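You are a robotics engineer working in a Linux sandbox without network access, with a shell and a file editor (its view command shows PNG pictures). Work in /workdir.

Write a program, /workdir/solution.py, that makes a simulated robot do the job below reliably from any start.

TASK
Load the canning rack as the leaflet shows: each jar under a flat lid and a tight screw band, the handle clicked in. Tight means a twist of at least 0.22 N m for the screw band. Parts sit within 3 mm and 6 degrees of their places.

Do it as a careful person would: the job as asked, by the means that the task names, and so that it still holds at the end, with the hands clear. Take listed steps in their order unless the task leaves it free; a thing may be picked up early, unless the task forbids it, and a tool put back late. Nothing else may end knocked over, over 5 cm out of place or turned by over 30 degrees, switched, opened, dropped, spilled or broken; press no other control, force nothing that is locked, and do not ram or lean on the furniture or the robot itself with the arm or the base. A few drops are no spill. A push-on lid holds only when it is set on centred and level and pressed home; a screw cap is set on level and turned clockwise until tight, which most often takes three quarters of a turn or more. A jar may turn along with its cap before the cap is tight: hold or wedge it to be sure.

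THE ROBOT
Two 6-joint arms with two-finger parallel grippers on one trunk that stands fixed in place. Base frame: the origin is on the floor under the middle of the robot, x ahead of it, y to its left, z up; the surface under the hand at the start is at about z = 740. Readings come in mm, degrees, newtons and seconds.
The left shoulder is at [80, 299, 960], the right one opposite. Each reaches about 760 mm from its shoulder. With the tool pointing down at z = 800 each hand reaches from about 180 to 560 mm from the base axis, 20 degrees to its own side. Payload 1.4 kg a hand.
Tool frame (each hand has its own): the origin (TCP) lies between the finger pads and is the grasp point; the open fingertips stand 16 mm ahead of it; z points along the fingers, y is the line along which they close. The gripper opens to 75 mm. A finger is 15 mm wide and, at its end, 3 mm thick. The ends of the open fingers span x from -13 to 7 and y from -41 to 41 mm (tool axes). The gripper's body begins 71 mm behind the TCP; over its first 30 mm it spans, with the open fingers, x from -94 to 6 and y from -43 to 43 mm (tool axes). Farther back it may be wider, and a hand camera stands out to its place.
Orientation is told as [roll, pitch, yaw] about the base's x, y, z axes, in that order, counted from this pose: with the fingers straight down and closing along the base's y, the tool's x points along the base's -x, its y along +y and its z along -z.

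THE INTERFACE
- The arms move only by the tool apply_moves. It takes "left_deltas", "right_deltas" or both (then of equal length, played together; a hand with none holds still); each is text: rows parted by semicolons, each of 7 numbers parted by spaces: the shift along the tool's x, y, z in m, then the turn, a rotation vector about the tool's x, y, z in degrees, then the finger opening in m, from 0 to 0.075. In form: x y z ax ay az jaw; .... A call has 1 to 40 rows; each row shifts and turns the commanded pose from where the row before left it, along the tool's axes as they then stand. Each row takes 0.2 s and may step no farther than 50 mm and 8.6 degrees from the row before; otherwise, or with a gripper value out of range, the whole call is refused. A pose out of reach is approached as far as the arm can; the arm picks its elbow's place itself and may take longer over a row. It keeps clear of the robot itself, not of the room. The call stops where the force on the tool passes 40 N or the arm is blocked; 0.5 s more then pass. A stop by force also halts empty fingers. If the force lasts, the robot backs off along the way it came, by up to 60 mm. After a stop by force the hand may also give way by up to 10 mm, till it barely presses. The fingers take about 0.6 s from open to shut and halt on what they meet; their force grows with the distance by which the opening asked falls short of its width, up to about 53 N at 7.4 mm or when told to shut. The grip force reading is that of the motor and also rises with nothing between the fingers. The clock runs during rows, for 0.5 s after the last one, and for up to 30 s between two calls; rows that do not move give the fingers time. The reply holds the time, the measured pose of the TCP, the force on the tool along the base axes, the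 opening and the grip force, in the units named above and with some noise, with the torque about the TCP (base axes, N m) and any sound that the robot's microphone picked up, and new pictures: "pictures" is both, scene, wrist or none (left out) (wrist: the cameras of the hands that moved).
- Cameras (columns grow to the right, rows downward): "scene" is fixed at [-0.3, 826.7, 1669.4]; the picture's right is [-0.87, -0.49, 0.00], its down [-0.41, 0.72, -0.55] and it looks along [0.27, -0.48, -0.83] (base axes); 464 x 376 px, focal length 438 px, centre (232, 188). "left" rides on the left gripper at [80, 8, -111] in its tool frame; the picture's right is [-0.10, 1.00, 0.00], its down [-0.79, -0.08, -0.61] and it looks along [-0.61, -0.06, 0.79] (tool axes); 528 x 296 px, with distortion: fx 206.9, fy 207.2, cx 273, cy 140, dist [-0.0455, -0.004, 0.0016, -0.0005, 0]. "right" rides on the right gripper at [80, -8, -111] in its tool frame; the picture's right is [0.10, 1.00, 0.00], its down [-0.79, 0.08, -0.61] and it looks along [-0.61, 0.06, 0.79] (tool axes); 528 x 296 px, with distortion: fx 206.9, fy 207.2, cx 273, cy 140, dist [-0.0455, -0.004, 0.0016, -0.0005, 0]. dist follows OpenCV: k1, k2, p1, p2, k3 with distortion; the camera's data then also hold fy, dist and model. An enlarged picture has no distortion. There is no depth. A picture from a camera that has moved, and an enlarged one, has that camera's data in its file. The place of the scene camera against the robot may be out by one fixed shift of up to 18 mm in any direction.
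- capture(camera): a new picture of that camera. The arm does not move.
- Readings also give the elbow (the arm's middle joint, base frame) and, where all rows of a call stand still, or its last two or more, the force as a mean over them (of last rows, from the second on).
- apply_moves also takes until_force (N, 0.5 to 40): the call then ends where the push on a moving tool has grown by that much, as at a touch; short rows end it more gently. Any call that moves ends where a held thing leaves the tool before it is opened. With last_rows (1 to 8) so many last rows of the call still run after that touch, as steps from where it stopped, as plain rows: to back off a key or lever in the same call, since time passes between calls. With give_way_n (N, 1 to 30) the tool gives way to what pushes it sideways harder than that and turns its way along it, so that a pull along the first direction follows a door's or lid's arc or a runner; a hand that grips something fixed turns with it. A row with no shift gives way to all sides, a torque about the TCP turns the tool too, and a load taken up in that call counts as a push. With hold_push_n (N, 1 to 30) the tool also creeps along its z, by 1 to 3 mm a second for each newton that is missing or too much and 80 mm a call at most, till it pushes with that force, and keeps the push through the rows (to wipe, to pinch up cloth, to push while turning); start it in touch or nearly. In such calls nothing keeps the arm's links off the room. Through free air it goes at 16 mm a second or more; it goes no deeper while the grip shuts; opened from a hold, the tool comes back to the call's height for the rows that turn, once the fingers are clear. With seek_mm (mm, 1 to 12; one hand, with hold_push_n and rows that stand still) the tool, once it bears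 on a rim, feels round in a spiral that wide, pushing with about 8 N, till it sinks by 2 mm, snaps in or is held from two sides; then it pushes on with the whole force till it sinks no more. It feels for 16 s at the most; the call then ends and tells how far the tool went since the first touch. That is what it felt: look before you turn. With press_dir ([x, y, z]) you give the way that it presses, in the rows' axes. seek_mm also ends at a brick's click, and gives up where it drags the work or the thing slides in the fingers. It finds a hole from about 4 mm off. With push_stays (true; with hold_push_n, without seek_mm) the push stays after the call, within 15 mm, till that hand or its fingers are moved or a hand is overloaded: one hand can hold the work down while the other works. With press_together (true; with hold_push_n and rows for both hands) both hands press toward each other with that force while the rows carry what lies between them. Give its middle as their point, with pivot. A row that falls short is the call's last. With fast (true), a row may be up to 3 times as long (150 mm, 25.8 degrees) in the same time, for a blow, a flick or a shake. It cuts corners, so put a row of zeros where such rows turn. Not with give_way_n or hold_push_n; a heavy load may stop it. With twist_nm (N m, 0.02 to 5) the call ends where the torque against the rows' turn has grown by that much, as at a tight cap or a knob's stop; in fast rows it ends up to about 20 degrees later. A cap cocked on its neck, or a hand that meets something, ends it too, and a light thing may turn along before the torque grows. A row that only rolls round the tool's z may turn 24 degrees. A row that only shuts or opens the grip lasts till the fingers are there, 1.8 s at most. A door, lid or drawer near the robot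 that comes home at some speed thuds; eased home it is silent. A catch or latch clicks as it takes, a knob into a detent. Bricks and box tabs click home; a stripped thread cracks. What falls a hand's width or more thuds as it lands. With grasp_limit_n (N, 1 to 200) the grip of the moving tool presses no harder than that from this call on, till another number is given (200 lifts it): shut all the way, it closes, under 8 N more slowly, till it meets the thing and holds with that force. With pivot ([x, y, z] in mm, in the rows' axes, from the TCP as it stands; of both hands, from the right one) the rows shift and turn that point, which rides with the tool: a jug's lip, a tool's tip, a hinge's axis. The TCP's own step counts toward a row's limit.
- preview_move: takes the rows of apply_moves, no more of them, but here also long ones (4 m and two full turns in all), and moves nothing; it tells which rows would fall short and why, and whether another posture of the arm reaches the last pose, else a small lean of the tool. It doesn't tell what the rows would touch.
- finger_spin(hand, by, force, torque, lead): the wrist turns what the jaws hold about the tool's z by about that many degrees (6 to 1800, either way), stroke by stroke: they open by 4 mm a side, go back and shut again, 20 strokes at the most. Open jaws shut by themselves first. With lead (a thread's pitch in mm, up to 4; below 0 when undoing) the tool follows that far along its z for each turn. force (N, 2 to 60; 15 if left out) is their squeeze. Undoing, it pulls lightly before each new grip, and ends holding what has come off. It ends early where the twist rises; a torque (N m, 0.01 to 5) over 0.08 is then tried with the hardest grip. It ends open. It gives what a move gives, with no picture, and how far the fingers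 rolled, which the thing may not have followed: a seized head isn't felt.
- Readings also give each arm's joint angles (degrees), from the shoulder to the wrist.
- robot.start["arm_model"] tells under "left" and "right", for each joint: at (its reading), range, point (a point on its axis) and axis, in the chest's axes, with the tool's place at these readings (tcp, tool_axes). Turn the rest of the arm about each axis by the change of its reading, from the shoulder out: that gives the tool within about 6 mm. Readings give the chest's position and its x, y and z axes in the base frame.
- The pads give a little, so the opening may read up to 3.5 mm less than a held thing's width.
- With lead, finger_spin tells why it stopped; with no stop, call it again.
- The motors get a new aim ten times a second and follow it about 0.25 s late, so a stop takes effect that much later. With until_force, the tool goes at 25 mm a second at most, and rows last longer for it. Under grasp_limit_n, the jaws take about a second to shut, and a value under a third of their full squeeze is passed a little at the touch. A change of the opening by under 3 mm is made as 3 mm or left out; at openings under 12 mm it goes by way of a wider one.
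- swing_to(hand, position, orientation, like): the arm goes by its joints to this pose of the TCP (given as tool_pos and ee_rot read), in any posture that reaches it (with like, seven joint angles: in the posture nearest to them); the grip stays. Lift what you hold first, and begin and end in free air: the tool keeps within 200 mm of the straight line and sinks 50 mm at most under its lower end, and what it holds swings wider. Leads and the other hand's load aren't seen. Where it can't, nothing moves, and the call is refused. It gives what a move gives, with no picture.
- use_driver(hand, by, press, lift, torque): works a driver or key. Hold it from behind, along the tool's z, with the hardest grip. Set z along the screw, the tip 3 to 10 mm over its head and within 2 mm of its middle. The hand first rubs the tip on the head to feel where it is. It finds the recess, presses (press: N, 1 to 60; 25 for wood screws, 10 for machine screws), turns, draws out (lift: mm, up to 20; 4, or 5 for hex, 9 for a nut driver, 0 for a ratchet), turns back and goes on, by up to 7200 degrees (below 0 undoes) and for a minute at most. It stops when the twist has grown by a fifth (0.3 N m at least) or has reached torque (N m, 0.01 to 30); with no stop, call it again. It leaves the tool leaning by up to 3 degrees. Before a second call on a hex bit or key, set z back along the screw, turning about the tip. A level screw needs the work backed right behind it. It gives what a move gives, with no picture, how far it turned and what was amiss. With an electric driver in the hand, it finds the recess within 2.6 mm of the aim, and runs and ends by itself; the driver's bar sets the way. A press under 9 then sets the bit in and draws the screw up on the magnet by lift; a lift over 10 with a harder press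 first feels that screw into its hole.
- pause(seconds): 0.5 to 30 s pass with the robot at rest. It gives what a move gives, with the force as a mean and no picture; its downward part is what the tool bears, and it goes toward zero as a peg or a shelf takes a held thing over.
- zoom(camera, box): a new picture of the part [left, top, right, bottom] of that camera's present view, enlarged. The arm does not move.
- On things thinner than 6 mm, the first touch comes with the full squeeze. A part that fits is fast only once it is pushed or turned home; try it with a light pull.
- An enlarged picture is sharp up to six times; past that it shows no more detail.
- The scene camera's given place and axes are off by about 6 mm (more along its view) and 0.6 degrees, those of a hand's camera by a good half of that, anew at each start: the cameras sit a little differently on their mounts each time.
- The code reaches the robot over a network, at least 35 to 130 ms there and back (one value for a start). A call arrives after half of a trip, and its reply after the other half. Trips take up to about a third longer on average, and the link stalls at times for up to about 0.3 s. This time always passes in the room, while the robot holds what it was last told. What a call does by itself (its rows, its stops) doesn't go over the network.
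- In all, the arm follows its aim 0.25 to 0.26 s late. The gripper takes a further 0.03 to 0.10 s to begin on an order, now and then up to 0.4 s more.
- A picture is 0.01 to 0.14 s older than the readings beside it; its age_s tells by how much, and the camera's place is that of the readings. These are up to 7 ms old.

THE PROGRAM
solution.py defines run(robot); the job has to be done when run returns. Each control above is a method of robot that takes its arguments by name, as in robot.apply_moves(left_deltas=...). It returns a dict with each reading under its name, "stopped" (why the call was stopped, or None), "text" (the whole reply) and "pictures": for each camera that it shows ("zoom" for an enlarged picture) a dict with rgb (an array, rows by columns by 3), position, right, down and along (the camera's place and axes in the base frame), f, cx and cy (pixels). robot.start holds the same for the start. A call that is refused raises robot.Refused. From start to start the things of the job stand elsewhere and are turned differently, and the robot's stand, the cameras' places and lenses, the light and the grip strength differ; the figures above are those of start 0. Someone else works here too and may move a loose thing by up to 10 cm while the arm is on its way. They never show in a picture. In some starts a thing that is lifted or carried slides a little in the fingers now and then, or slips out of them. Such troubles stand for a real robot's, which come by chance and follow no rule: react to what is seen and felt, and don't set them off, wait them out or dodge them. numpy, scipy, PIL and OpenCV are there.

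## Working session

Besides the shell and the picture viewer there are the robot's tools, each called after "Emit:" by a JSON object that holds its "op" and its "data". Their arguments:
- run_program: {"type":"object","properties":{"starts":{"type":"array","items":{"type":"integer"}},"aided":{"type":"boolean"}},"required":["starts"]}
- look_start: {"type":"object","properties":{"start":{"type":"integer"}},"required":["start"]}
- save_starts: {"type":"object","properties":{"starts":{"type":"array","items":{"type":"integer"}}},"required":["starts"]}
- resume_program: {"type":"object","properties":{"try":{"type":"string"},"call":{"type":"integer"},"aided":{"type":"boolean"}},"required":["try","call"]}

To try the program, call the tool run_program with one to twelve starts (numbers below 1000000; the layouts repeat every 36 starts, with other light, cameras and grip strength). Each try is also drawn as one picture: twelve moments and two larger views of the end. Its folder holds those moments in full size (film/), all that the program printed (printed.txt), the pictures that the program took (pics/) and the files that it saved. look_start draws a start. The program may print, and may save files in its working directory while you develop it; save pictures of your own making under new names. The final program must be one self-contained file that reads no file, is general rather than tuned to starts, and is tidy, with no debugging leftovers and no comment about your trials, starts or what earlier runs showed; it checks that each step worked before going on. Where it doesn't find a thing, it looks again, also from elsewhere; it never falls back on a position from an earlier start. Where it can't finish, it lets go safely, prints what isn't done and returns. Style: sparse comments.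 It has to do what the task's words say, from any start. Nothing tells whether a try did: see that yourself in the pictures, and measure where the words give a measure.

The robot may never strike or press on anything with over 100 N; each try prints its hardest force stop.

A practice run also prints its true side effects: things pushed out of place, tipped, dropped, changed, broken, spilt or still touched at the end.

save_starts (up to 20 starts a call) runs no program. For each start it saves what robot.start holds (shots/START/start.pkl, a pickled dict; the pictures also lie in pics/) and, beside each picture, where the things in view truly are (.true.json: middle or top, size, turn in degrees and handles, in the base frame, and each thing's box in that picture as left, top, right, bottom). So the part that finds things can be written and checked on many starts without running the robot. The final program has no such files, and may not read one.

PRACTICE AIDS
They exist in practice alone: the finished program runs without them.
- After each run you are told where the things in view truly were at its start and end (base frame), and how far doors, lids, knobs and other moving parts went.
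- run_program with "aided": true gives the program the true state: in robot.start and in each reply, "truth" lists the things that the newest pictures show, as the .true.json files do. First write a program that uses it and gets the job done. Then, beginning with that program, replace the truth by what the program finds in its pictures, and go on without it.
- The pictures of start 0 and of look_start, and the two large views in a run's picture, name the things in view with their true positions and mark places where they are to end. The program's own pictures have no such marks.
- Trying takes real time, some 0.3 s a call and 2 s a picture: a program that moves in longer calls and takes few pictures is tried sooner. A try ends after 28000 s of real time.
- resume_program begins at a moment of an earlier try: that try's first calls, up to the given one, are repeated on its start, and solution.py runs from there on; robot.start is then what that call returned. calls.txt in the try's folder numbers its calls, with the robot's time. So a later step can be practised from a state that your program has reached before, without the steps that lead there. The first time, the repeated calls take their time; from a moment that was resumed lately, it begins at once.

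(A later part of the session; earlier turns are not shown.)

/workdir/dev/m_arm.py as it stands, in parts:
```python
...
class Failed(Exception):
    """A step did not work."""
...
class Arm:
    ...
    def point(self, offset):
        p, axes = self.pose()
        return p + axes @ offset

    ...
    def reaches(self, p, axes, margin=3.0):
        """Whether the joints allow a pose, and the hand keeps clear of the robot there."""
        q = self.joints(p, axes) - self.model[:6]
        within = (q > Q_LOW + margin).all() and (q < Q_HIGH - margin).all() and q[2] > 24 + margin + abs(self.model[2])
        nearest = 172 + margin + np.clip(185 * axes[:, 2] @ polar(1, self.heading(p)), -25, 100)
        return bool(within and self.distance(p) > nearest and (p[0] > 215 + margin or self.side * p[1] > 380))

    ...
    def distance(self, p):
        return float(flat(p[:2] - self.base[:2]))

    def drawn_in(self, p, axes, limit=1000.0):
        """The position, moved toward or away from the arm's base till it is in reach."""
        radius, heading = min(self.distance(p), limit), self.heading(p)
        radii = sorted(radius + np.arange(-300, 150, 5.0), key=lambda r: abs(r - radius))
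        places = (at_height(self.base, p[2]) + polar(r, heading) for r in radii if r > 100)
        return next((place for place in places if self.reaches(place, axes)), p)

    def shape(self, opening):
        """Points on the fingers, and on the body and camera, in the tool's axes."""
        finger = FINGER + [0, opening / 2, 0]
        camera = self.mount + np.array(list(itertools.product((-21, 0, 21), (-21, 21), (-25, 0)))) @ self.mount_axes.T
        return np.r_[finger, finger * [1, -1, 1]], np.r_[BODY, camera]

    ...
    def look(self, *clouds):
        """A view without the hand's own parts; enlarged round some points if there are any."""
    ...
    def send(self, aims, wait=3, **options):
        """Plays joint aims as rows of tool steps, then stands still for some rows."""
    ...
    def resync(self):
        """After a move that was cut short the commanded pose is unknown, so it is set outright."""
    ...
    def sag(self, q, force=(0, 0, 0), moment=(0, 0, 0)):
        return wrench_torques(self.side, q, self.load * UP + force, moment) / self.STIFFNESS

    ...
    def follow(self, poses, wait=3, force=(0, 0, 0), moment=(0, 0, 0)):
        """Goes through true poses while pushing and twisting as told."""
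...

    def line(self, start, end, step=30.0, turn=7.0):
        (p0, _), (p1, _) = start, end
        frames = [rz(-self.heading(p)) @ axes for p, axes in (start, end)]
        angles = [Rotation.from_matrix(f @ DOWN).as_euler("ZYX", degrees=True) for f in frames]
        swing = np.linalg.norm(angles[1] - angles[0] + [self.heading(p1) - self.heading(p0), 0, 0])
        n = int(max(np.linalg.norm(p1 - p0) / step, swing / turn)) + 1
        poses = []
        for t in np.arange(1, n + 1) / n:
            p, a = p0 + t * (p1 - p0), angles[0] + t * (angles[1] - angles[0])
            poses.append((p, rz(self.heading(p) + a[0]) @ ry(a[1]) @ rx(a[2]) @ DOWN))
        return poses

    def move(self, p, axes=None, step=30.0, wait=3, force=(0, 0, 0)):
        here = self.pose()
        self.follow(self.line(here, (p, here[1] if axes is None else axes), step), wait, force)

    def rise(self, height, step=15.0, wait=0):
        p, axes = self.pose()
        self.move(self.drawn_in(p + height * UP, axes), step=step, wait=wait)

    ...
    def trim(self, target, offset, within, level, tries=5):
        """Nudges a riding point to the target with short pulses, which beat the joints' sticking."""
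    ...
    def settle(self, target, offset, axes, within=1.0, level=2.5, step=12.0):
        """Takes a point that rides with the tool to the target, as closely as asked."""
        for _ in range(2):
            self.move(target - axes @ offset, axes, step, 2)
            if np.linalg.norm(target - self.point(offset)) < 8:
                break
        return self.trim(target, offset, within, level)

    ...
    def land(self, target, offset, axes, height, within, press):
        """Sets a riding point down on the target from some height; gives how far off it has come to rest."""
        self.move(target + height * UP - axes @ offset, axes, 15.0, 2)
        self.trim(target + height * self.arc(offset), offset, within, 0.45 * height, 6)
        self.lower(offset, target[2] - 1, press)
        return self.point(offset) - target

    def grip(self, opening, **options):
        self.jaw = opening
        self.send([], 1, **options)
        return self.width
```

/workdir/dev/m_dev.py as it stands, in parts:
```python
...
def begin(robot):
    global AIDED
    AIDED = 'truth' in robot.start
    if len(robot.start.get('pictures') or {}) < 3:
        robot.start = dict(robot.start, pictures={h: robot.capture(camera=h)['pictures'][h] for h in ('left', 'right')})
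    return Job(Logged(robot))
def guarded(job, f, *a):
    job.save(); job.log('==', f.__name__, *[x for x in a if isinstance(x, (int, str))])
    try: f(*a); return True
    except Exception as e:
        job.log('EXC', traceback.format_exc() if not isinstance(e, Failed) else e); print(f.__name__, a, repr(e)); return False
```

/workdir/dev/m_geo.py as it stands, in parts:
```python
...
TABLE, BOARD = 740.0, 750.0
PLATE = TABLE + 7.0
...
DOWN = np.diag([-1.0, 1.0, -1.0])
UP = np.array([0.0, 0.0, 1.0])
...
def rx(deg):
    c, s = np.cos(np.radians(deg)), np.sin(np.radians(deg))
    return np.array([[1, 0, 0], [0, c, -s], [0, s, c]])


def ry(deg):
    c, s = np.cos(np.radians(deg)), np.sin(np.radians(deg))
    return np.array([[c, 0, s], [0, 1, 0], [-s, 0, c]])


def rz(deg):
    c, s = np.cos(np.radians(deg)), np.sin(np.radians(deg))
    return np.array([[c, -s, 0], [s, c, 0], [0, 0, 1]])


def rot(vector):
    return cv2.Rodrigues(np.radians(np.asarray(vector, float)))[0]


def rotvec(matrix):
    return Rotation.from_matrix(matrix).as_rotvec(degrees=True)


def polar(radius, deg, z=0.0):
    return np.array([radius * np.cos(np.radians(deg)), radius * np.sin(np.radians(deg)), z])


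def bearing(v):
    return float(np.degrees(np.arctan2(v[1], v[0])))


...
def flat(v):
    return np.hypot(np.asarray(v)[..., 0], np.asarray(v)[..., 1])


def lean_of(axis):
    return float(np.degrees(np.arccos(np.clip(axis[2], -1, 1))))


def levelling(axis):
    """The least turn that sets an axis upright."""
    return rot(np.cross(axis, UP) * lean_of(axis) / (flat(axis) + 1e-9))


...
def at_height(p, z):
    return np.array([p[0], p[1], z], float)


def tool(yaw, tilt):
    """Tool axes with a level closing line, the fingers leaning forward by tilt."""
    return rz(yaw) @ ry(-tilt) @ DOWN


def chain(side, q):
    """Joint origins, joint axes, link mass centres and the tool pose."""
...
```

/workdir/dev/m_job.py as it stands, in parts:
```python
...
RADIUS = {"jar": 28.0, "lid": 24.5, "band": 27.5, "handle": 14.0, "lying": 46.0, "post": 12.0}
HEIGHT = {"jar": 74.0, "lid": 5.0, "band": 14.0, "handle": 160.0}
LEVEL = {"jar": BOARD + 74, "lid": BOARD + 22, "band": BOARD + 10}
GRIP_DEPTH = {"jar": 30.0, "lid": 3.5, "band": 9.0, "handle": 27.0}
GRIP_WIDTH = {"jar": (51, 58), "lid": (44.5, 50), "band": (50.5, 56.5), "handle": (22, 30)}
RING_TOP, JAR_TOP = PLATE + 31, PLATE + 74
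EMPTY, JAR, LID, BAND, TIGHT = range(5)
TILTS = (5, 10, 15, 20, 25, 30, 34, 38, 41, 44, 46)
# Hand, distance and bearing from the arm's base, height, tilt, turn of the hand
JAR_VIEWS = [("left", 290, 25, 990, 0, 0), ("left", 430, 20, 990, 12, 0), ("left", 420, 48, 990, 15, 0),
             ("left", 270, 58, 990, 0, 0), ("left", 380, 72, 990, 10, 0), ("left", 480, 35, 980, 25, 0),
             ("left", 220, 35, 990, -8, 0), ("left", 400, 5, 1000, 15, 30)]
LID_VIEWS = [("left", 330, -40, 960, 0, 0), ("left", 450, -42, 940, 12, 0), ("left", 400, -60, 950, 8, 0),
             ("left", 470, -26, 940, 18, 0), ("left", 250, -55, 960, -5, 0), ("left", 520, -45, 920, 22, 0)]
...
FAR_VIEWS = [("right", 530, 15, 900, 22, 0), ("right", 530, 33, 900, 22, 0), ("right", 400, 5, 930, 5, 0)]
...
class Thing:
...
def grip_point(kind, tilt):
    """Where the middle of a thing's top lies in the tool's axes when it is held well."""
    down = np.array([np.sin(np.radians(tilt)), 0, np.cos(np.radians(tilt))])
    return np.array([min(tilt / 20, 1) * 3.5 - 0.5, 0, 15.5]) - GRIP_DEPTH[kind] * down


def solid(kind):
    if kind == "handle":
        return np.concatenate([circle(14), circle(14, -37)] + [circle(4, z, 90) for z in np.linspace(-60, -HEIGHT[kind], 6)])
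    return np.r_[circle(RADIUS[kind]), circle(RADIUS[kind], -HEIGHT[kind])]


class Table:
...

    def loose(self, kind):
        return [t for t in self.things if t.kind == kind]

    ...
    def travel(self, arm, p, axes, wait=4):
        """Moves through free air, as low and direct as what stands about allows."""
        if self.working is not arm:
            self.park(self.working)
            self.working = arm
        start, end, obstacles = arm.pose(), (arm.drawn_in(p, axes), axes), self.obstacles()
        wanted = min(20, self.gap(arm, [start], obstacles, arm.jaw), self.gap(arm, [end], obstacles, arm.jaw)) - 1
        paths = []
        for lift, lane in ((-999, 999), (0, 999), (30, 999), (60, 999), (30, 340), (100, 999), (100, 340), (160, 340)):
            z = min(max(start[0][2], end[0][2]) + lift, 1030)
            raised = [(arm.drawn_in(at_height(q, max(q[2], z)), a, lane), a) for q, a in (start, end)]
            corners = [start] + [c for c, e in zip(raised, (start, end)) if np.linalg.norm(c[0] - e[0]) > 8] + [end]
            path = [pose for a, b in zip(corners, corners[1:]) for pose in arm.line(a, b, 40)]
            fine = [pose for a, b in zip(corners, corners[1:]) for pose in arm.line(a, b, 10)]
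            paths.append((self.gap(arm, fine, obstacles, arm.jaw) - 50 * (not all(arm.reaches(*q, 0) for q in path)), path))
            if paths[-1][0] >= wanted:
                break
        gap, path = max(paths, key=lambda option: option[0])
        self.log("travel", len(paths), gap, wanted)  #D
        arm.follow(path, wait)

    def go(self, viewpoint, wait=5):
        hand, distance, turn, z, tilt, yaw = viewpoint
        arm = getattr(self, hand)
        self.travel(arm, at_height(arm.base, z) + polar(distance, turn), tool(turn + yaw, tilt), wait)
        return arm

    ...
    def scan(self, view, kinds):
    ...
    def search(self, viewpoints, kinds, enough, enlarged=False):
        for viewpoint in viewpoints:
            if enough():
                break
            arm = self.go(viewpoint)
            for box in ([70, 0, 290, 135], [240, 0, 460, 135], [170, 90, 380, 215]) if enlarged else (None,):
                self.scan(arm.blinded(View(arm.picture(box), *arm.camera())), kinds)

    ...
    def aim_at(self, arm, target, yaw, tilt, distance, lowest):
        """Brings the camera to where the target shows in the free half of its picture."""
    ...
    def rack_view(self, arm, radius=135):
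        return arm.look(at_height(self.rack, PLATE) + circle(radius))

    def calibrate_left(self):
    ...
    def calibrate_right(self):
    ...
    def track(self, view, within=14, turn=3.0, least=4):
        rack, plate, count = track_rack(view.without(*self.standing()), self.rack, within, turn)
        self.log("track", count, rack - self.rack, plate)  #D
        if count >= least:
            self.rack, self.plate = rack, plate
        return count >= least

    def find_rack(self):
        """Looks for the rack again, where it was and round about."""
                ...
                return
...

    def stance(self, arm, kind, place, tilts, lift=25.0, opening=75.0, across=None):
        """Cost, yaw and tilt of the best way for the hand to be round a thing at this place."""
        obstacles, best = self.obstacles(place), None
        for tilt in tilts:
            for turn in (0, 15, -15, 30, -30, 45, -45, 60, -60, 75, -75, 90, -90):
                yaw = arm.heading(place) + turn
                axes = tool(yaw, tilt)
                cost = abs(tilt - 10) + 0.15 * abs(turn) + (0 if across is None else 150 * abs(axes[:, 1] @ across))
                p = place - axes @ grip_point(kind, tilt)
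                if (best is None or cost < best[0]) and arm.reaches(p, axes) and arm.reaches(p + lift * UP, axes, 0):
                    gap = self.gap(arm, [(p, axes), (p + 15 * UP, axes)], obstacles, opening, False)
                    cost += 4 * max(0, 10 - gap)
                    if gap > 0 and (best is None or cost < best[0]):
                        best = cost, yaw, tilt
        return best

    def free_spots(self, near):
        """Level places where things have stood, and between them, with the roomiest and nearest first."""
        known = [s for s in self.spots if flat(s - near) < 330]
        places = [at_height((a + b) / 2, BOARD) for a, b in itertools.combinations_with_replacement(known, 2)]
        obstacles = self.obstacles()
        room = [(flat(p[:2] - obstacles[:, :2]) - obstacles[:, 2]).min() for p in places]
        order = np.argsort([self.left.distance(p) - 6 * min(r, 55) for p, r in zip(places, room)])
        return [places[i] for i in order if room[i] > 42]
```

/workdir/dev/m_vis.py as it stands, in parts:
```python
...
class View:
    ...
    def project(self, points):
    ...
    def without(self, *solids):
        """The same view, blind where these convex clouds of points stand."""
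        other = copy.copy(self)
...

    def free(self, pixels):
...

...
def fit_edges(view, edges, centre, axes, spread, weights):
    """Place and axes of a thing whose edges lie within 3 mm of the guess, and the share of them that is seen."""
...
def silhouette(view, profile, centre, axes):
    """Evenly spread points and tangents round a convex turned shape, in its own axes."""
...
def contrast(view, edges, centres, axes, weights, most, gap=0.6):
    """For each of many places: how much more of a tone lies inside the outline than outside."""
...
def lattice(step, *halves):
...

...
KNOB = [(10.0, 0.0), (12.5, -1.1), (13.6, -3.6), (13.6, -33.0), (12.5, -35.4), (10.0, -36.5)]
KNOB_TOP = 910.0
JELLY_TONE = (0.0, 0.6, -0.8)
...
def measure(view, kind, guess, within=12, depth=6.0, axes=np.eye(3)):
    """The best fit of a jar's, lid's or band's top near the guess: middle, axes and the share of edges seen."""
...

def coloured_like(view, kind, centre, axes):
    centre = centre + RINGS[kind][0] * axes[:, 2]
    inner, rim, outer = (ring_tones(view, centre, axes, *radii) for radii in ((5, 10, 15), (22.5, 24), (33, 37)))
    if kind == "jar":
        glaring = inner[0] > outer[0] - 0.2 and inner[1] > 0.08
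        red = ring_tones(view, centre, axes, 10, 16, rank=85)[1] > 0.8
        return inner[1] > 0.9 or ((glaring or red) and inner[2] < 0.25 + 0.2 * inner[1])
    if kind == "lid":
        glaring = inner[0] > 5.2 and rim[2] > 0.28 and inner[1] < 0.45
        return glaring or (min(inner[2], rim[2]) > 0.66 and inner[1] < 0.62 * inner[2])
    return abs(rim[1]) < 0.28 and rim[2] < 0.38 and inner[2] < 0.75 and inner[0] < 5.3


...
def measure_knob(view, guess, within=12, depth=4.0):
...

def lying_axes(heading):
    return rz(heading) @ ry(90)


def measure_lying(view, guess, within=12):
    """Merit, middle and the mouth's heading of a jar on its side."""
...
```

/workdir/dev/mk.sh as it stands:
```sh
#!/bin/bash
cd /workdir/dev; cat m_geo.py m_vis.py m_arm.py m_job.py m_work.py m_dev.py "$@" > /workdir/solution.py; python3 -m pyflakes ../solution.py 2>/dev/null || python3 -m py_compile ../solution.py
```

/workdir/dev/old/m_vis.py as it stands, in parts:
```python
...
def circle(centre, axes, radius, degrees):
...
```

```bash
cd /workdir/dev; python3 - <<'E'
def edit(f):
    global s,fn
    fn=f; s=open(f).read()
def save(): open(fn,'w').write(s)
def rep(a,b):
    global s
    assert s.count(a)==1,a
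    s=s.replace(a,b)
def between(a,b,new):
    global s
    i=s.index(a); j=s.index(b,i) if b else len(s)
    s=s[:i]+new+s[j:]
edit('m_arm.py')
between('    def line','    def move','''    def line(self, start, end, step=30.0, turn=7.0):
        """Poses from start to end, on a way that curves round the arm's base."""
        ends = []
        for p, axes in (start, end):
            angles = Rotation.from_matrix(rz(-self.heading(p)) @ axes @ DOWN).as_euler("ZYX", degrees=True)
            ends.append(np.r_[self.distance(p), self.heading(p), p[2], angles])
        change = ends[1] - ends[0]
        n = int(max(np.linalg.norm(end[0] - start[0]) / step, np.linalg.norm(change[3:] + [change[1], 0, 0]) / turn)) + 1
        return [(at_height(self.base, z) + polar(r, heading), rz(heading + yaw) @ ry(pitch) @ rx(roll) @ DOWN)
                for r, heading, z, yaw, pitch, roll in np.linspace(*ends, n + 1)[1:]]

''')
save()
edit('m_vis.py')
rep('''def coloured_like(view, kind, centre, axes):''','''def coloured_like(view, kind, centre, axes, on_jar=False):''')
rep('''    return abs(rim[1]) < 0.28 and rim[2] < 0.38 and inner[2] < 0.75 and inner[0] < 5.3''','''    if on_jar:
        return abs(rim[1]) < 0.28 and rim[2] < min(0.45, inner[2] - 0.15)
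    return abs(rim[1]) < 0.28 and rim[2] < 0.38 and inner[2] < 0.75 and inner[0] < 5.3''')
rep('KNOB_TOP = 910.0','KNOB_TOP = 911.0')
rep('''def lying_axes''','''def measure_rod(view, tip, axis):
    """The middle of the rod's end, at the given height along it, and the share of its edges that is seen."""
    axes = levelling(axis).T
    edges = silhouette(view, [(4.0, 0.0), (4.0, 120.0)], tip, axes)
    edges = tuple(e[edges[0][:, 2] < 100] for e in edges)
    around = circle(1.0, 0, 10)
    around = around[around @ polar(1, bearing((view.p - tip) @ axes)) > 0.2]
    edges = np.r_[edges[0], 4 * around], np.r_[edges[1], np.cross(UP, around)]
    tip, _, share = fit_edges(view, edges, tip, axes, [4, 4, 0.01, 0.01, 0.01], (1, 0.5, 0.5))
    return tip, share


def measure_socket(view, guess):
    around = circle(1.0, 0, 10)
    edges = 4.3 * around, np.cross(UP, around)
    centres = guess + lattice(0.5, 4, 4, 0)
    centre = centres[contrast(view, edges, centres, np.eye(3), [-1, 0, 0], 0.6).argmax()]
    centre, _, share = fit_edges(view, edges, centre, np.eye(3), [1, 1, 0.01, 0.01, 0.01], (1, 0, 0))
    return centre, share


def lying_axes''')
save()
edit('m_job.py')
rep('RING_TOP, JAR_TOP = PLATE + 31, PLATE + 74','SOCKET_TOP, RING_TOP, JAR_TOP, LID_TOP, BAND_TOP = PLATE + np.array([25, 31, 74, 76.4, 79.3])')
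rep('TILTS = (5, 10,','TILTS = (-10, -5, 0, 5, 10,')
rep('np.array([min(tilt / 20, 1) * 3.5 - 0.5, 0, 15.5])','np.array([np.clip(tilt / 20, -0.5, 1) * 3.5 - 0.5, 0, 15.5])')
rep('"handle": (22, 30)}','"handle": (22, 30)}')
between('        paths = []','            corners =','''        local = np.concatenate([*arm.shape(arm.jaw), arm.held])
        over_jars = JAR_TOP + 15 - min((local @ a.T)[:, 2].min() for _, a in (start, end))
        ways = [(0, 999), (35, 999), (70, 999), (35, 340), (110, 999), (110, 340), (170, 340)]
        paths = []
        for lift, lane in [(-999, 999)] * bool(flat(end[0] - start[0]) < 50) + ways:
            z = min(over_jars + lift, 1030)
            raised = [(arm.drawn_in(at_height(q, max(q[2], z)), a, lane), a) for q, a in (start, end)]
''')
between('    def stance','    def free_spots','''    def stance(self, arm, kind, place, tilts, lift=25.0, opening=75.0, across=None, top=None):
        """Cost, yaw and tilt of the best way for the hand to be round a thing at this place."""
        obstacles, best = self.obstacles(place), None
        for tilt in tilts:
            for turn in (0, 15, -15, 30, -30, 45, -45, 60, -60, 75, -75, 90, -90):
                yaw = arm.heading(place) + turn
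                axes = tool(yaw, tilt)
                cost = abs(tilt - 10) + 0.15 * abs(turn) + (0 if across is None else 150 * abs(axes[:, 1] @ across))
                p = place - axes @ (grip_point(kind, tilt) if top is None else top)
                if (best is None or cost < best[0]) and arm.reaches(p, axes) and arm.reaches(p + lift * UP, axes, 0):
                    gap = self.gap(arm, [(p, axes), (p + 15 * UP, axes)], obstacles, opening, False)
                    cost += 4 * max(0, 10 - gap)
                    if gap > 0 and (best is None or cost < best[0]):
                        best = cost, yaw, tilt
        return best

''')
rep('''    def loose(self, kind):''','''    def socket(self):
        return at_height(self.rack, SOCKET_TOP + self.plate - PLATE)

    def loose(self, kind):''')
save()
E
cat > m_work.py <<'E'
# ---------------------------------------------------------------- taking and putting down

@dataclass
class Hold:
    """A thing in the hand: the middle of its top and its axis in the tool's axes, and where it came from."""
    kind: str
    tilt: float
    top: np.ndarray
    axis: np.ndarray
    origin: np.ndarray
    failures: int = 0

    def foot(self):
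        return self.top - HEIGHT[self.kind] * self.axis


class Handling(Table):
    """Finds loose things, takes them and moves them about on the boards."""

    def __init__(self, robot):
        super().__init__(robot)
        self.hold = None

    def locate(self, arm, kind, guess, within=16, depth=6.0, on_jar=False):
        """Top and axis of a thing that should be near the guess."""
        reach = RADIUS[kind] + within + 4
        view = arm.look(guess + circle(reach, 4), guess + circle(reach, -40 if kind == "handle" else -10))
        if kind == "handle":
            merit, centre = measure_knob(view, guess, within, depth)
            self.log("locate", kind, centre, merit)  #D
            return (centre, UP) if merit > 0.45 else None
        centre, axes, share = measure(view, kind, guess, within, depth)
        coloured = coloured_like(view, kind, centre, axes, on_jar)
        self.log("locate", kind, centre, share, lean_of(axes[:, 2]), coloured)  #D
        return (centre, axes[:, 2]) if share > (0.5 if coloured else 0.85) else None

    def holding(self, arm, kind):
        low, high = GRIP_WIDTH[kind]
        return low < arm.width < high

    def release(self, arm, opening=75.0):
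        arm.grip(opening)
        arm.load, arm.held, self.hold = 0.0, arm.held[:0], None

    def close_on(self, arm, thing, kind, tilt, top, axis):
        """Shuts the fingers on a thing whose top and axis are given."""
        arm.grip(0.0)
        self.log("width", arm.width)  #D
        if not self.holding(arm, kind):
            raise Failed(f"the fingers missed the {kind}")
        self.things.remove(thing)
        p, axes = arm.pose()
        top, axis = (top - p) @ axes * [1, 0, 1], axis @ axes * [1, 0, 1]
        self.hold = Hold(kind, tilt, top, axis / np.linalg.norm(axis), thing.place)
        arm.load = {"jar": 2.5, "handle": 0.7}.get(kind, 0.0)
        arm.held = top + solid(kind) @ levelling(self.hold.axis)
        arm.rise(45 if kind == "handle" else 32, 10.0)

    def pick(self, arm, thing, tilts):
        """Looks at a thing from close by, takes it and lifts it a little; tells whether it was there."""
        kind, axis = thing.kind, UP
        above = GRIP_DEPTH[kind] + (35 if kind == "lid" else 28)
        arm.jaw = 75.0
        for _ in range(3):
            plan = self.stance(arm, kind, thing.place, tilts, across=axis * [1, 1, 0] if thing.lean > 5 else None)
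            if plan is None:
                return False
            axes, top = tool(*plan[1:]), grip_point(kind, plan[2])
            self.travel(arm, thing.place + above * UP - axes @ top, axes)
            found = self.locate(arm, kind, thing.place, 16, 1.5 if kind == "handle" else 6.0)
            if found is None:
                self.things.remove(thing)
                self.look_about(arm, thing)
                return False
            same = flat(found[0] - thing.place) < 10 and (thing.lean > 5 or lean_of(found[1]) < 5)
            thing.place, axis, thing.lean, thing.merit = *found, lean_of(found[1]), max(thing.merit, 0.9)
            if same:
                break
        self.log("pick", kind, thing.place, plan)  #D
        place = thing.place + GRIP_DEPTH[kind] * (UP - axis)
        arm.settle(place + (GRIP_DEPTH[kind] + 7) * UP, top, axes, 2.5, 6.0, 20.0)
        arm.settle(place, top, axes, 1.5, {"lid": 1.4, "band": 2.0}.get(kind, 4.0))
        self.log("at", arm.point(top) - place)  #D
        self.close_on(arm, thing, kind, plan[2], thing.place, axis)
        if kind == "lid" and thing.place[2] > BOARD + 14:
            self.things.append(Thing("post", thing.place - 3 * UP))
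        if thing.place[2] > LEVEL[kind] - 5 + 6 * (kind == "band") and thing.lean < 3 and kind != "handle":
            self.spots.append(thing.place)
        return True

    def look_about(self, arm, missing):
        """Searches from higher up where a thing has gone."""
        self.aim_at(arm, missing.place, 0, 0, 260, 960)
        self.scan(arm.look(), (missing.kind,))
        for thing in self.loose(missing.kind):
            if flat(thing.place - missing.place) < 12:
                thing.merit = min(thing.merit, missing.merit) - 0.2
        self.things = [t for t in self.things if t.merit > 0.1]

    def check_hold(self, arm, view):
        """Measures anew how the thing sits in the fingers."""
        hold, (p, axes) = self.hold, arm.pose()
        if not self.holding(arm, hold.kind):
            raise Failed(f"the {hold.kind} has slipped out")
        centre, own, share = measure(view, hold.kind, p + axes @ hold.top, 10, 4.0, levelling(axes @ hold.axis).T)
        self.log("hold", hold.top, (centre - p) @ axes, share, rotvec(own))  #D
        if share > 0.55:
            hold.top, hold.axis = (centre - p) @ axes, own[:, 2] @ axes

    def put_down(self, arm, places):
        """Stands the held thing with its top at the first of these places that suits."""
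        hold = self.hold
        for place in places:
            plan = self.stance(arm, hold.kind, place, [hold.tilt], top=hold.top)
            if plan:
                axes = tool(*plan[1:])
                self.travel(arm, place + 35 * UP - axes @ hold.top, axes, 1)
                arm.settle(place + 8 * UP, hold.top, axes, 1.0 if hold.kind == "lid" else 4.0, 5.0)
                arm.move(place - (1 if hold.kind == "lid" else 6) * UP - axes @ hold.top, axes, 4.0, 1)
                self.log("put down", hold.kind, place, arm.point(hold.top) - place)  #D
                self.things = [t for t in self.things if t.kind != "post" or flat(t.place - place) > 10]
                self.things.append(Thing(hold.kind, at_height(arm.point(hold.top), place[2]), 2.0))
                self.release(arm)
                arm.rise(GRIP_DEPTH[hold.kind] + 25)
                return
        raise Failed(f"no room to put the {hold.kind} down")

    def resting_places(self, kind, near):
        if kind == "lid":
            return sorted((t.place + 3 * UP for t in self.loose("post")), key=self.left.distance)
        return [spot + HEIGHT[kind] * UP for spot in self.free_spots(near)]

    def find(self, kind):
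        """The loose things of a kind; the table is searched if none is known."""
        views = {"jar": JAR_VIEWS, "handle": JAR_VIEWS, "lid": LID_VIEWS, "band": LID_VIEWS[:4] + FAR_VIEWS}[kind]
        kinds = ("jar", "lying") if kind == "jar" else (kind,)

        def any_of(least):
            return lambda: any(t.merit > least for k in kinds for t in self.loose(k))

        self.search(views, kinds, any_of(0.45))
        self.search(views, kinds, any_of(0), True)
        self.search(LID_VIEWS[:4] + JAR_VIEWS[:4], kinds, any_of(0))
        if not any_of(0)():
            raise Failed(f"no {kind} is to be seen")
        return [t for k in kinds for t in self.loose(k)]

    def fetch(self, kind, target):
        """Takes a thing of a kind in a way that suits the target; brings it nearer first if need be."""
        left = self.left
        if self.hold:
            return
        tilts = [t for t in TILTS if self.stance(left, kind, target, [t], 30, 64)]
        for _ in range(8):
            things = self.find(kind)
            sure = [t for t in things if t.merit > 0.45] or things
            upright = sorted((t for t in sure if t.kind == kind), key=lambda t: 20 * t.lean - left.distance(t.place))
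            arm, thing = left, next((t for t in upright if t.lean < 5 and self.stance(left, kind, t.place, tilts)), None)
            options = [] if thing else [(plan[0], t, a) for t in upright for a in (left, self.right)
                                        for plan in [self.stance(a, kind, t.place, TILTS)] if plan]
            if not upright:
                self.stand_up(max(sure, key=lambda t: t.merit))
            elif not thing and not options:
                self.draw_nearer(upright[-1])
            else:
                if options:
                    _, thing, arm = min(options, key=lambda option: option[0])
                if not self.pick(arm, thing, TILTS if options else tilts):
                    continue
                if arm is left and thing.lean < 5 and self.hold.tilt in tilts:
                    return
                places = self.resting_places(kind, thing.place)
                self.put_down(arm, itertools.chain((p for p in places if self.stance(left, kind, p, tilts)), places))
        raise Failed(f"no {kind} could be brought within reach")

    def draw_nearer(self, thing):
        """Drags a band that no hand can grip toward the nearer arm, with the shut fingertips inside it."""
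        arm = min(self.left, self.right, key=lambda a: a.distance(thing.place))
        heading, tips = arm.heading(thing.place), np.array([0, 0, 15.5])
        self.aim_at(arm, thing.place, 0, 20, 230, 860)
        found = self.locate(arm, thing.kind, thing.place, 20)
        self.things.remove(thing)
        if found is None:
            return
        start = found[0] - polar(8, heading) - 6 * UP
        poses = (tool(heading, tilt) @ rz(roll) for tilt in range(40, 66, 3) for roll in (0, 70, -70))
        axes = next((a for a in poses if arm.reaches(start - a @ tips, a) and arm.reaches(start + 30 * UP - a @ tips, a, 0)
                     and self.gap(arm, [(start - a @ tips, a)], self.obstacles(), 0.0) > 3), None)
        if thing.kind != "band" or axes is None:
            raise Failed(f"a {thing.kind} is out of reach")
        arm.jaw = 0.0
        self.travel(arm, start + 30 * UP - axes @ tips, axes)
        arm.settle(start + 12 * UP, tips, axes, 2.0, 4.0)
        arm.settle(start, tips, axes, 3.0, 2.0)
        arm.move(start - polar(55, heading) - axes @ tips, axes, 8.0, 1, -2 * UP)
        arm.move(arm.pose()[0] + polar(6, heading) + 40 * UP, axes, 10.0, 0)
        arm.jaw = 75.0
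        self.things.append(Thing("band", found[0] - polar(45, heading)))

    def lying_grips(self, arm, middle, mouth, lenient=True):
        """Ways to take a jar on its side, the easiest first: cost, the tool's pose, and its tilt once the jar stands."""
        obstacles, grips = self.obstacles(middle), []
        skews = [(0, 0)] + [(s, r) for s in (0, 12, -12, 22, -22) for r in (0, 10, -10) if s or r] * lenient
        for (skew, roll), back, tilt, along in itertools.product(skews, (0, 1), range(-40, 51, 5), (6, -12)[:1 + lenient]):
            axes = rot(polar(roll, mouth)) @ tool(mouth + 180 * back + skew, tilt)
            p = middle + polar(along, mouth) - axes @ [-3, 0, 2]
            if arm.reaches(p, axes) and arm.reaches(p + 20 * UP, axes, 0):
                gap = self.gap(arm, [(p, axes), (p + 25 * UP, axes)], obstacles, 75.0, False)
                upright = tilt - 90 if back else tilt + 90
                stands = -45 <= upright <= 55 and not roll and along > 0
                if gap > 0:
                    cost = abs(skew) + abs(roll) - 0.5 * along + 0.2 * abs(tilt - 15) + 2 * max(0, 8 - gap) - 40 * stands
                    grips.append((cost, p, axes, upright if stands else None))
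        return sorted(grips, key=lambda grip: grip[0])

    def stand_up(self, thing):
        """Stands a lying jar on the board, or first lays it where the hand can do that."""
        arm = self.left
        arm.jaw = 75.0
        for _ in range(2):
            self.aim_at(arm, thing.place, 0, 0, 200, 880)
            view = arm.look(thing.place + circle(75, 30), thing.place + circle(75, -28))
            merit, middle, mouth = measure_lying(view, thing.place, 21)
            self.log("lying", merit, middle, mouth)  #D
            if merit < 0.4:
                self.things.remove(thing)
                return self.look_about(arm, thing)
            moved, thing.place, thing.heading = flat(middle - thing.place), middle, mouth
            if moved < 15:
                break
        grips = self.lying_grips(arm, middle, mouth)
        if not grips:
            raise Failed("the lying jar is out of reach")
        _, p, axes, upright = grips[0]
        self.log("lying grip", grips[0][0], rotvec(axes @ DOWN), upright)  #D
        self.travel(arm, p + 65 * UP, axes, 1)
        arm.settle(p + 38 * UP, np.zeros(3), axes, 2.0, 6.0, 20.0)
        arm.settle(p, np.zeros(3), axes, 2.0, 3.0)
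        self.close_on(arm, thing, "jar", upright, middle + polar(37, mouth), polar(1, mouth))
        hold = self.hold
        if upright is not None:
            return self.put_down(arm, self.resting_places("jar", middle))
        options, centre = [], hold.top - 37 * hold.axis
        level = rz(-bearing(axes[:, 1]) + 90) @ levelling(np.cross(axes[:, 1], polar(1, bearing(axes[:, 1]) + 90))) @ axes
        for spot, turn in itertools.product(self.free_spots(middle, 55)[:8], range(-90, 91, 15)):
            axes = rz(arm.heading(spot) + turn) @ level
            p, mouth = spot + 28 * UP - axes @ centre, bearing(axes @ hold.axis)
            if arm.reaches(p, axes) and self.gap(arm, [(p, axes)], self.obstacles(), 75.0, False) > 3:
                count = sum(g[3] is not None for d in (-12, 0, 12) for g in self.lying_grips(arm, spot + 28 * UP, mouth + d, False))
                options.append((count, p, axes, mouth))
        count, p, axes, mouth = max(options, key=lambda option: option[0], default=[0] * 4)
        if not count:
            raise Failed("no room to turn the lying jar")
        self.log("lay down", count, p, mouth)  #D
        self.travel(arm, p + 35 * UP, axes, 1)
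        arm.move(p + 8 * UP, axes)
        arm.move(p - 5 * UP, axes, 4.0, 1)
        arm.move(arm.pose()[0], wait=1)
        self.things.append(Thing("lying", at_height(arm.point(centre), BOARD + 28), 2.0, mouth))
        self.release(arm)
        arm.rise(60)


# ---------------------------------------------------------------- the job

class Job(Handling):
    def __init__(self, robot):
        super().__init__(robot)
        self.handle_in = False

    def approach(self, target, yaw, ahead, above):
        """Carries the held thing to where the camera sees the target past it."""
        hold = self.hold
        axes = tool(yaw, hold.tilt)
        offset = -axes @ [ahead, 0, above]
        self.travel(self.left, target + at_height(offset, max(offset[2], 0.9 * above)) - axes @ hold.top, axes)
        return axes

    def yaw_for(self, target):
        hold = self.hold
        plan = self.stance(self.left, hold.kind, target, [hold.tilt], 20, 64, top=hold.top)
        if plan is None:
            hold.failures += 1
            raise Failed(f"the {hold.kind} can't reach its place as it is held")
        return plan[1]

    def load_jar(self, k):
        arm = self.left
        self.fetch("jar", self.ring(k, JAR_TOP))
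        hold = self.hold
        for attempt, shift in enumerate(([0, 0], [0, 0], [2.5, 0], [-2.5, 0], [0, 2.5], [0, -2.5])):
            axes = self.approach(self.ring(k, JAR_TOP), self.yaw_for(self.ring(k, JAR_TOP)), 20, 95)
            self.check_hold(arm, arm.look(arm.point(hold.top) + circle(38)))
            if not self.track(self.rack_view(arm).without(arm.point(hold.top) + 1.05 * solid("jar")), least=4 + attempt % 2):
                self.find_rack()
                axes = self.approach(self.ring(k, JAR_TOP), self.yaw_for(self.ring(k, JAR_TOP)), 0, 95)
            foot, ring = hold.foot(), self.ring(k, RING_TOP) + [*shift, 0]
            if any(self.stage):
                arm.settle(ring + 52 * UP, foot, axes, 5.0, 9.0, 20.0)
            arm.settle(ring + 7 * UP, foot, axes, 0.8, 3.5, 15.0)
            self.log("over ring", arm.point(foot) - ring)  #D
            arm.move(ring - 14 * UP - axes @ foot, axes, 5.0, 2)
            self.log("in ring", arm.point(foot) - ring)  #D
            if arm.point(foot)[2] < ring[2] - 7:
                break
            arm.rise(30)
        else:
            raise Failed("the jar does not go into its ring")
        arm.move(self.ring(k, PLATE - 4) - axes @ foot, axes, 6.0, 2)
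        self.log("down", arm.point(foot) - self.ring(k, PLATE))  #D
        self.release(arm)
        self.stage[k] = JAR
        arm.rise(60, wait=3)
        found = self.locate(arm, "jar", self.ring(k, JAR_TOP), 8, 3.0)
        if found is None or flat(found[0] - self.ring(k, 0)) > 8:
            self.review(k)

    def over_jar(self, k, yaw, below):
        """Carries a lid or band over a jar; gives the middle of the jar's top and the hand's axes that hold it level."""
        arm, hold = self.left, self.hold
        for _ in range(2):
            guess = self.ring(k, LID_TOP if below == "lid" else JAR_TOP)
            axes = self.approach(guess, yaw, 28, 42 + HEIGHT[hold.kind])
            view = arm.look(arm.point(hold.top) + circle(34), guess + circle(40), guess + circle(40, -10))
            self.check_hold(arm, view)
            view = view.without(arm.point(hold.top) + 1.03 * solid(hold.kind))
            centre, own, share = measure(view, below, guess, 12, 3.0)
            self.log("target", below, centre, centre - guess, share, rotvec(own))  #D
            if share > (0.5 if coloured_like(view, below, centre, own) else 0.9):
                if lean_of(axes @ hold.axis) > 15:
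                    hold.failures += 1
                    raise Failed(f"the {hold.kind} has turned in the fingers")
                return centre, levelling(axes @ hold.axis) @ axes
            self.find_rack()
        self.review(k)
        raise Failed(f"the {below} in the rack is not to be seen")

    def load_lid(self, k):
        arm = self.left
        self.fetch("lid", self.ring(k, JAR_TOP))
        hold = self.hold
        mouth, axes = self.over_jar(k, self.yaw_for(self.ring(k, LID_TOP)), "jar")
        tips = max(hold.axis @ (hold.top - [x, 0, 15.5]) for x in (-6, 5))
        rest = mouth + max(2.4, tips) * UP
        for _ in range(3):
            off = arm.land(rest, hold.top, axes, 6.0, 0.45, 1.0)
            self.log("lid at", tips, off)  #D
            if flat(off) < 0.9 and off[2] < 3:
                break
            rest[2] += np.clip(off[2], -3, 3)
        self.release(arm, 60.0)
        self.stage[k] = LID
        arm.jaw = 75.0
        arm.rise(45, 8.0, 3)
        found = self.locate(arm, "lid", mouth + 2.4 * UP, 14, 3.0)
        self.log("lid off", found and (found[0] - mouth, lean_of(found[1])))  #D
        if found is None:
            self.review(k)
        elif lean_of(found[1]) > 3.5:
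            self.centre_lid(k, *found)

    def centre_lid(self, k, lid, axis):
        """Squeezes a cocked lid in line with the jar's neck."""
        arm = self.left
        for _ in range(2):
            place = at_height(lid, self.ring(k, JAR_TOP)[2] - 3)
            plan = self.stance(arm, "lid", place, TILTS, across=np.cross(UP, axis) / flat(axis) * 0.5)
            if plan is None:
                return
            axes, top = tool(*plan[1:]), grip_point("lid", plan[2])
            self.travel(arm, place + 25 * UP - axes @ top, axes, 0)
            arm.settle(place, top, axes, 1.5, 2.0)
            arm.grip(0.0, grasp_limit_n=12)
            self.log("squeeze", plan, arm.width)  #D
            arm.grip(75.0, grasp_limit_n=200)
            arm.rise(45, 8.0, 3)
            found = self.locate(arm, "lid", lid, 14, 3.0)
            if found is None:
                return self.review(k)
            lid, axis = found
            if lean_of(axis) < 3.5:
                return

    def band_pose(self, place, yaw, tilt, roll, top):
        """The tool's pose when it holds a band whose jar leans in its ring, standing on the edge of its foot."""
        lean, a = rot(polar(roll, yaw)), np.radians(abs(roll))
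        along = place[2] - self.plate - (29.5 - 28 * np.sin(a)) / np.cos(a)
        axes = lean @ tool(yaw, tilt)
        return at_height(place, self.plate + 29.5) + along * lean[:, 2] - axes @ top, axes

    def stroke_range(self, place, tilt, roll=0.0):
        """The yaws between which the hand can turn a band, with the jar leaning sideways by roll."""
        arm, obstacles, ends = self.left, self.obstacles(place), []
        for way in (1, -1):
            turn = -5
            while turn < 95:
                pose = self.band_pose(place, arm.heading(place) + way * (turn + 5), tilt, roll, grip_point("band", tilt))
                if not arm.reaches(*pose) or self.gap(arm, [pose], obstacles, 66, False) < 6:
                    break
                turn += 5
            ends.append(arm.heading(place) + way * turn)
        return ends

    def turn_band(self, place, tilt, top, start, end, press):
        """One stroke, after which the hand lets go."""
        arm = self.left
        yaws = np.linspace(start, end, int(abs(end - start) / 7.5) + 2)[1:]
        arm.follow([self.band_pose(place, yaw, tilt, 0, top) for yaw in yaws], 1, -press * UP)
        self.log("stroke", start - end, arm.point(top) - place, self.twist(top))  #D
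        arm.move(arm.pose()[0], wait=0)
        self.release(arm, 70.0)

    def twist(self, top):
        """The torque that the hand feels about the band."""
        reply, axes = self.left.reply, self.left.pose()[1]
        return np.array(reply["left_torque"]) - np.cross(axes @ top, reply["left_force"]) / 1000

    def load_band(self, k):
        arm = self.left
        self.fetch("band", self.ring(k, JAR_TOP))
        hold, seat = self.hold, self.ring(k, BAND_TOP)
        start, end = self.stroke_range(seat + 6 * UP, hold.tilt)
        if start - end < 40:
            start = self.yaw_for(seat)
            end = start - 10
        start = min(start, arm.heading(seat) + 50) if start - end > 100 else start
        lid, axes = self.over_jar(k, start, "lid")
        for _ in range(3):
            off = arm.land(lid + 12 * UP, hold.top, axes, 8.0, 0.45, 3.0)
            self.log("band at", off)  #D
            if flat(off) < 1.2 or off[2] < -1:
                break
        self.stage[k], self.hold = BAND, None
        self.turn_band(lid + 7 * UP, hold.tilt, hold.top, start, end, 6.0)
        self.screw(k, lid + 7 * UP)

    def surround(self, k, place, yaw, tilt):
        """Brings the open fingers round a band on its jar; gives where its top truly is."""
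        arm, top, axes = self.left, grip_point("band", tilt), tool(yaw, tilt)
        if np.linalg.norm(arm.point(top) - place) < 12:
            poses = arm.line((arm.point(top), arm.pose()[1]), (place, axes), 30, 8.0)
            arm.follow([(p - a @ top, a) for p, a in poses], 3)
        else:
            arm.jaw = 75.0
            self.travel(arm, place + 35 * UP - axes @ top, axes)
        found = self.locate(arm, "band", place, 10, 6.0, True)
        if found is None:
            arm.rise(35)
            self.review(k)
            raise Failed("the band does not show on its jar")
        return found[0]

    def take_band(self, place, yaw, tilt):
        arm, top = self.left, grip_point("band", tilt)
        if np.linalg.norm(arm.point(top) - place) > 7 or abs(rotvec(arm.pose()[1] @ tool(yaw, tilt).T)).max() > 5:
            poses = arm.line((arm.point(top), arm.pose()[1]), (place, tool(yaw, tilt)), 12, 8.0)
            arm.follow([(p - a @ top, a) for p, a in poses], 2)
        arm.trim(place, top, 1.3, 2.0, 3)
        self.log("regrip", arm.point(top) - place)  #D
        arm.grip(0.0)
        if not self.holding(arm, "band"):
            raise Failed("the fingers missed the band on its jar")
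        p, axes = arm.pose()
        return (place - p) @ axes * [1, 0, 1]

    def screw(self, k, place=None):
        """Turns a band down its thread stroke by stroke, till it is seated and then tight."""
        seat = self.ring(k, BAND_TOP)
        ranges = {tilt: self.stroke_range(seat, tilt) for tilt in TILTS}
        tilt = max(ranges, key=lambda t: ranges[t][0] - ranges[t][1] - 1.5 * abs(t - 5))
        (start, end), place, last = ranges[tilt], seat + 3 * UP if place is None else place, 99
        self.log("strokes", tilt, start - end)  #D
        for _ in range(int(1500 / max(start - end, 90))):
            place = self.surround(k, place, start, tilt)
            height = place[2] - seat[2]
            self.log("band height", height)  #D
            if height < 0.8 or (height < 3 and last - height < (start - end) / 250):
                if self.tighten(k, place):
                    return
                place = self.surround(k, place, start, tilt)
            top, last = self.take_band(place, start, tilt), height
            place = place - np.clip(height, 0, (start - end) / 80) * UP
            self.turn_band(place, tilt, top, start, end, 12.0)
        raise Failed("the band does not go down its thread")

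    def tighten(self, k, place):
        """Wedges the jar by leaning it in its ring, so that it can't turn along, and twists the band."""
        arm = self.left
        plans = [(min(a - b, 80) - 0.5 * abs(tilt - 5), tilt, way, (a + b) / 2 + min(a - b, 80) / 2, (a + b) / 2 - min(a - b, 80) / 2)
                 for tilt in TILTS for way in (1, -1) for a, b in [self.stroke_range(place, tilt, 16 * way)]]
        _, tilt, way, start, end = max(plans)
        self.log("wedge plan", tilt, way, start - end)  #D
        top = self.take_band(place, start, tilt)
        self.log("before", self.peek(place))  #D
        yaw, moment, twist = start - 10, 0.0, 0.0
        arm.follow([self.band_pose(place, start - 10 * t, tilt, 13 * way * t, top) for t in np.linspace(0.2, 1, 5)], 1, -12 * UP)
        while twist < TWIST and yaw > end + 12:
            axis = arm.pose()[1] @ (UP @ tool(0, tilt))
            roll, moment, yaw = way * np.clip(lean_of(axis) + 1, 14, 19), min(moment + 0.15, 0.75), yaw - 4
            arm.follow([self.band_pose(place, y, tilt, roll, top) for y in (yaw + 2, yaw)], 1, -12 * UP, polar(way * moment, yaw))
            twist = self.twist(top) @ axis
            self.log("wedge", yaw - start, lean_of(axis), twist, self.twist(top), arm.reply["left_force"], self.peek(place))  #D
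        arm.follow([self.band_pose(place, yaw - 12 * t * t, tilt, 13 * way * (1 - t), top) for t in np.linspace(0.1, 1, 7)], 1, -5 * UP)
        arm.move(place - tool(yaw - 14, tilt) @ top, tool(yaw - 14, tilt), wait=1)
        self.release(arm, 70.0)
        self.log("after", self.peek(place))  #D
        if twist < TWIST:
            return False
        arm.jaw = 75.0
        arm.rise(40, 12.0, 3)
        found = self.locate(arm, "band", place, 12, 6.0, True)
        self.log("tight", found and (found[0] - self.ring(k, BAND_TOP), lean_of(found[1])))  #D
        if found and lean_of(found[1]) < 4 and found[0][2] < self.ring(k, BAND_TOP)[2] + 3:
            self.stage[k] = TIGHT
        return self.stage[k] == TIGHT

    def review(self, k):
        """Looks what a ring holds, and takes that as its stage."""
        arm, seen = self.left, EMPTY
        self.find_rack()
        for yaw in (0, 45, -45):
            top = self.ring(k, JAR_TOP)
            self.aim_at(arm, top, yaw, 0, 200, JAR_TOP + (110 if self.hold else 50))
            view = arm.look(top + circle(48, 8), top + circle(48, -10))
            for stage, kind, z in ((BAND, "band", BAND_TOP + 3), (LID, "lid", LID_TOP), (JAR, "jar", JAR_TOP)):
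                centre, axes, share = measure(view, kind, self.ring(k, z), 10)
                if share > 0.55 and coloured_like(view, kind, centre, axes, True):
                    seen = max(seen, stage)
            if seen:
                break
        self.log("review", k, self.stage[k], seen)  #D
        if seen != min(self.stage[k], BAND):
            self.stage[k] = seen

    def prepare(self):
        self.left.resync()
        self.right.resync()
        self.calibrate_left()
        self.search(JAR_VIEWS[:4], ("jar", "handle"), lambda: False)
        self.search(JAR_VIEWS[4:], ("jar", "handle"), lambda: self.loose("handle"))
        self.calibrate_right()

    def rings(self):
        return sorted(range(6), key=lambda k: -self.left.distance(self.ring(k, 0)))

E
python3 - <<'E'
s=open('/workdir/dev/m_job.py').read()
s=s.replace('def free_spots(self, near):','def free_spots(self, near, needed=42):').replace('if room[i] > 42]','if room[i] > needed]').replace('min(r, 55)','min(r, needed + 13)')
s=s.replace('EMPTY, JAR, LID, BAND, TIGHT = range(5)','EMPTY, JAR, LID, BAND, TIGHT = range(5)\nTWIST = 0.45')
open('/workdir/dev/m_job.py','w').write(s)
E
cat > t4.py <<'E'
def handle(job):
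    arm = job.left
    job.fetch('handle', job.socket() + 170 * UP); hold = job.hold
    yaw = job.yaw_for(job.socket() + 170 * UP); axes = tool(yaw, hold.tilt); tip = hold.foot()
    job.log('tilt', hold.tilt, hold.top, hold.axis)
    job.travel(arm, job.socket() + 70 * UP - polar(max(0, 3 * hold.tilt - 40), yaw) - axes @ tip, axes)
    job.track(job.rack_view(arm)); socket = job.socket()
    c, share = measure_socket(arm.look(socket + circle(20)), socket); job.log('socket', c - socket, share)
    if share > 0.6: socket = c
    job.travel(arm, socket + 30 * UP - axes @ tip, axes)
    view = arm.look(socket + circle(16), arm.point(tip) + circle(16, 100))
    c, share = measure_socket(view, socket); job.log('socket', c - socket, share)
    if share > 0.6: socket = c
    c, share = measure_rod(view, arm.point(tip), axes @ hold.axis); job.log('rod', c - arm.point(tip), share)
    if share > 0.6 and view.free(view.project(c - 6 * UP)): tip = (c - arm.pose()[0]) @ arm.pose()[1]
    arm.look(arm.point(hold.top) + circle(25), arm.point(hold.top) + circle(25, -120))
    z = 0
    for i, d in enumerate([np.zeros(3)] * 2 + [polar(0.8, a) for a in range(0, 360, 60)] + [polar(1.6, a) for a in range(0, 360, 36)]):
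        off = arm.land(socket + d + z * UP, tip, axes, 5.0, 0.35, 2.5) + d + z * UP
        job.log('land', d, off, arm.reply['left_force'])
        if i < 2: arm.look(socket + circle(16), socket + circle(16, 40))
        start = arm.q.copy()
        arm.send([start + arm.sag(start, -7 * UP) + [0, 1, 0, a, b, 0] for a, b in ((1.5, 0), (0, 1.5), (-1.5, 0), (0, -1.5), (0, 0))], 0)
        now = arm.point(tip) - socket; job.log('   wiggle', now, arm.reply['left_force'])
        if now[2] < min(z, off[2]) - 2.5 or now[2] < -7: break
        z = off[2] if i == 0 else z
    else:
        raise Failed('no hole')
    for f in (8, 14, 20, 26, 31):
        p = arm.point(tip)
        arm.follow([(p - dz * UP - axes @ tip, axes) for dz in (2, 4)], 2, -f * UP)
        job.log('push', f, arm.point(tip) - socket, arm.reply['left_force'], arm.clicks, lean_of(arm.pose()[1] @ hold.axis))
        if arm.clicks: break
    arm.move(arm.pose()[0], wait=1); job.log('eased', arm.point(tip) - socket)
    top = arm.point(hold.top); job.release(arm); arm.rise(55, wait=4)
    job.locate(arm, 'handle', top, 10, 10.0); job.track(job.rack_view(arm))
def run(robot):
    job = begin(robot)
    if not guarded(job, job.prepare): return
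    job.log('things',[(t.kind,t.place,t.merit) for t in job.things])
    job.spots = [t.place for t in job.loose('lid')]
    k = job.rings()[int(robot.start['left_tool_pos'][0] * 10) % 6]
    guarded(job, job.load_jar, k) and guarded(job, job.load_lid, k) and guarded(job, job.load_band, k)
    if job.hold or job.left.width < 74: job.release(job.left); job.left.rise(50)
    guarded(job, handle, job)
    job.save(); job.log('end')
E
./mk.sh t4.py; sed -i 's/if k not in (.robot., .lens., .reply.)/if k not in ("robot", "lens", "reply")/' m_dev.py; grep -n "sense" m_*.py | grep -v -E "m_core|m_cal"
```

```text
(no output)
```

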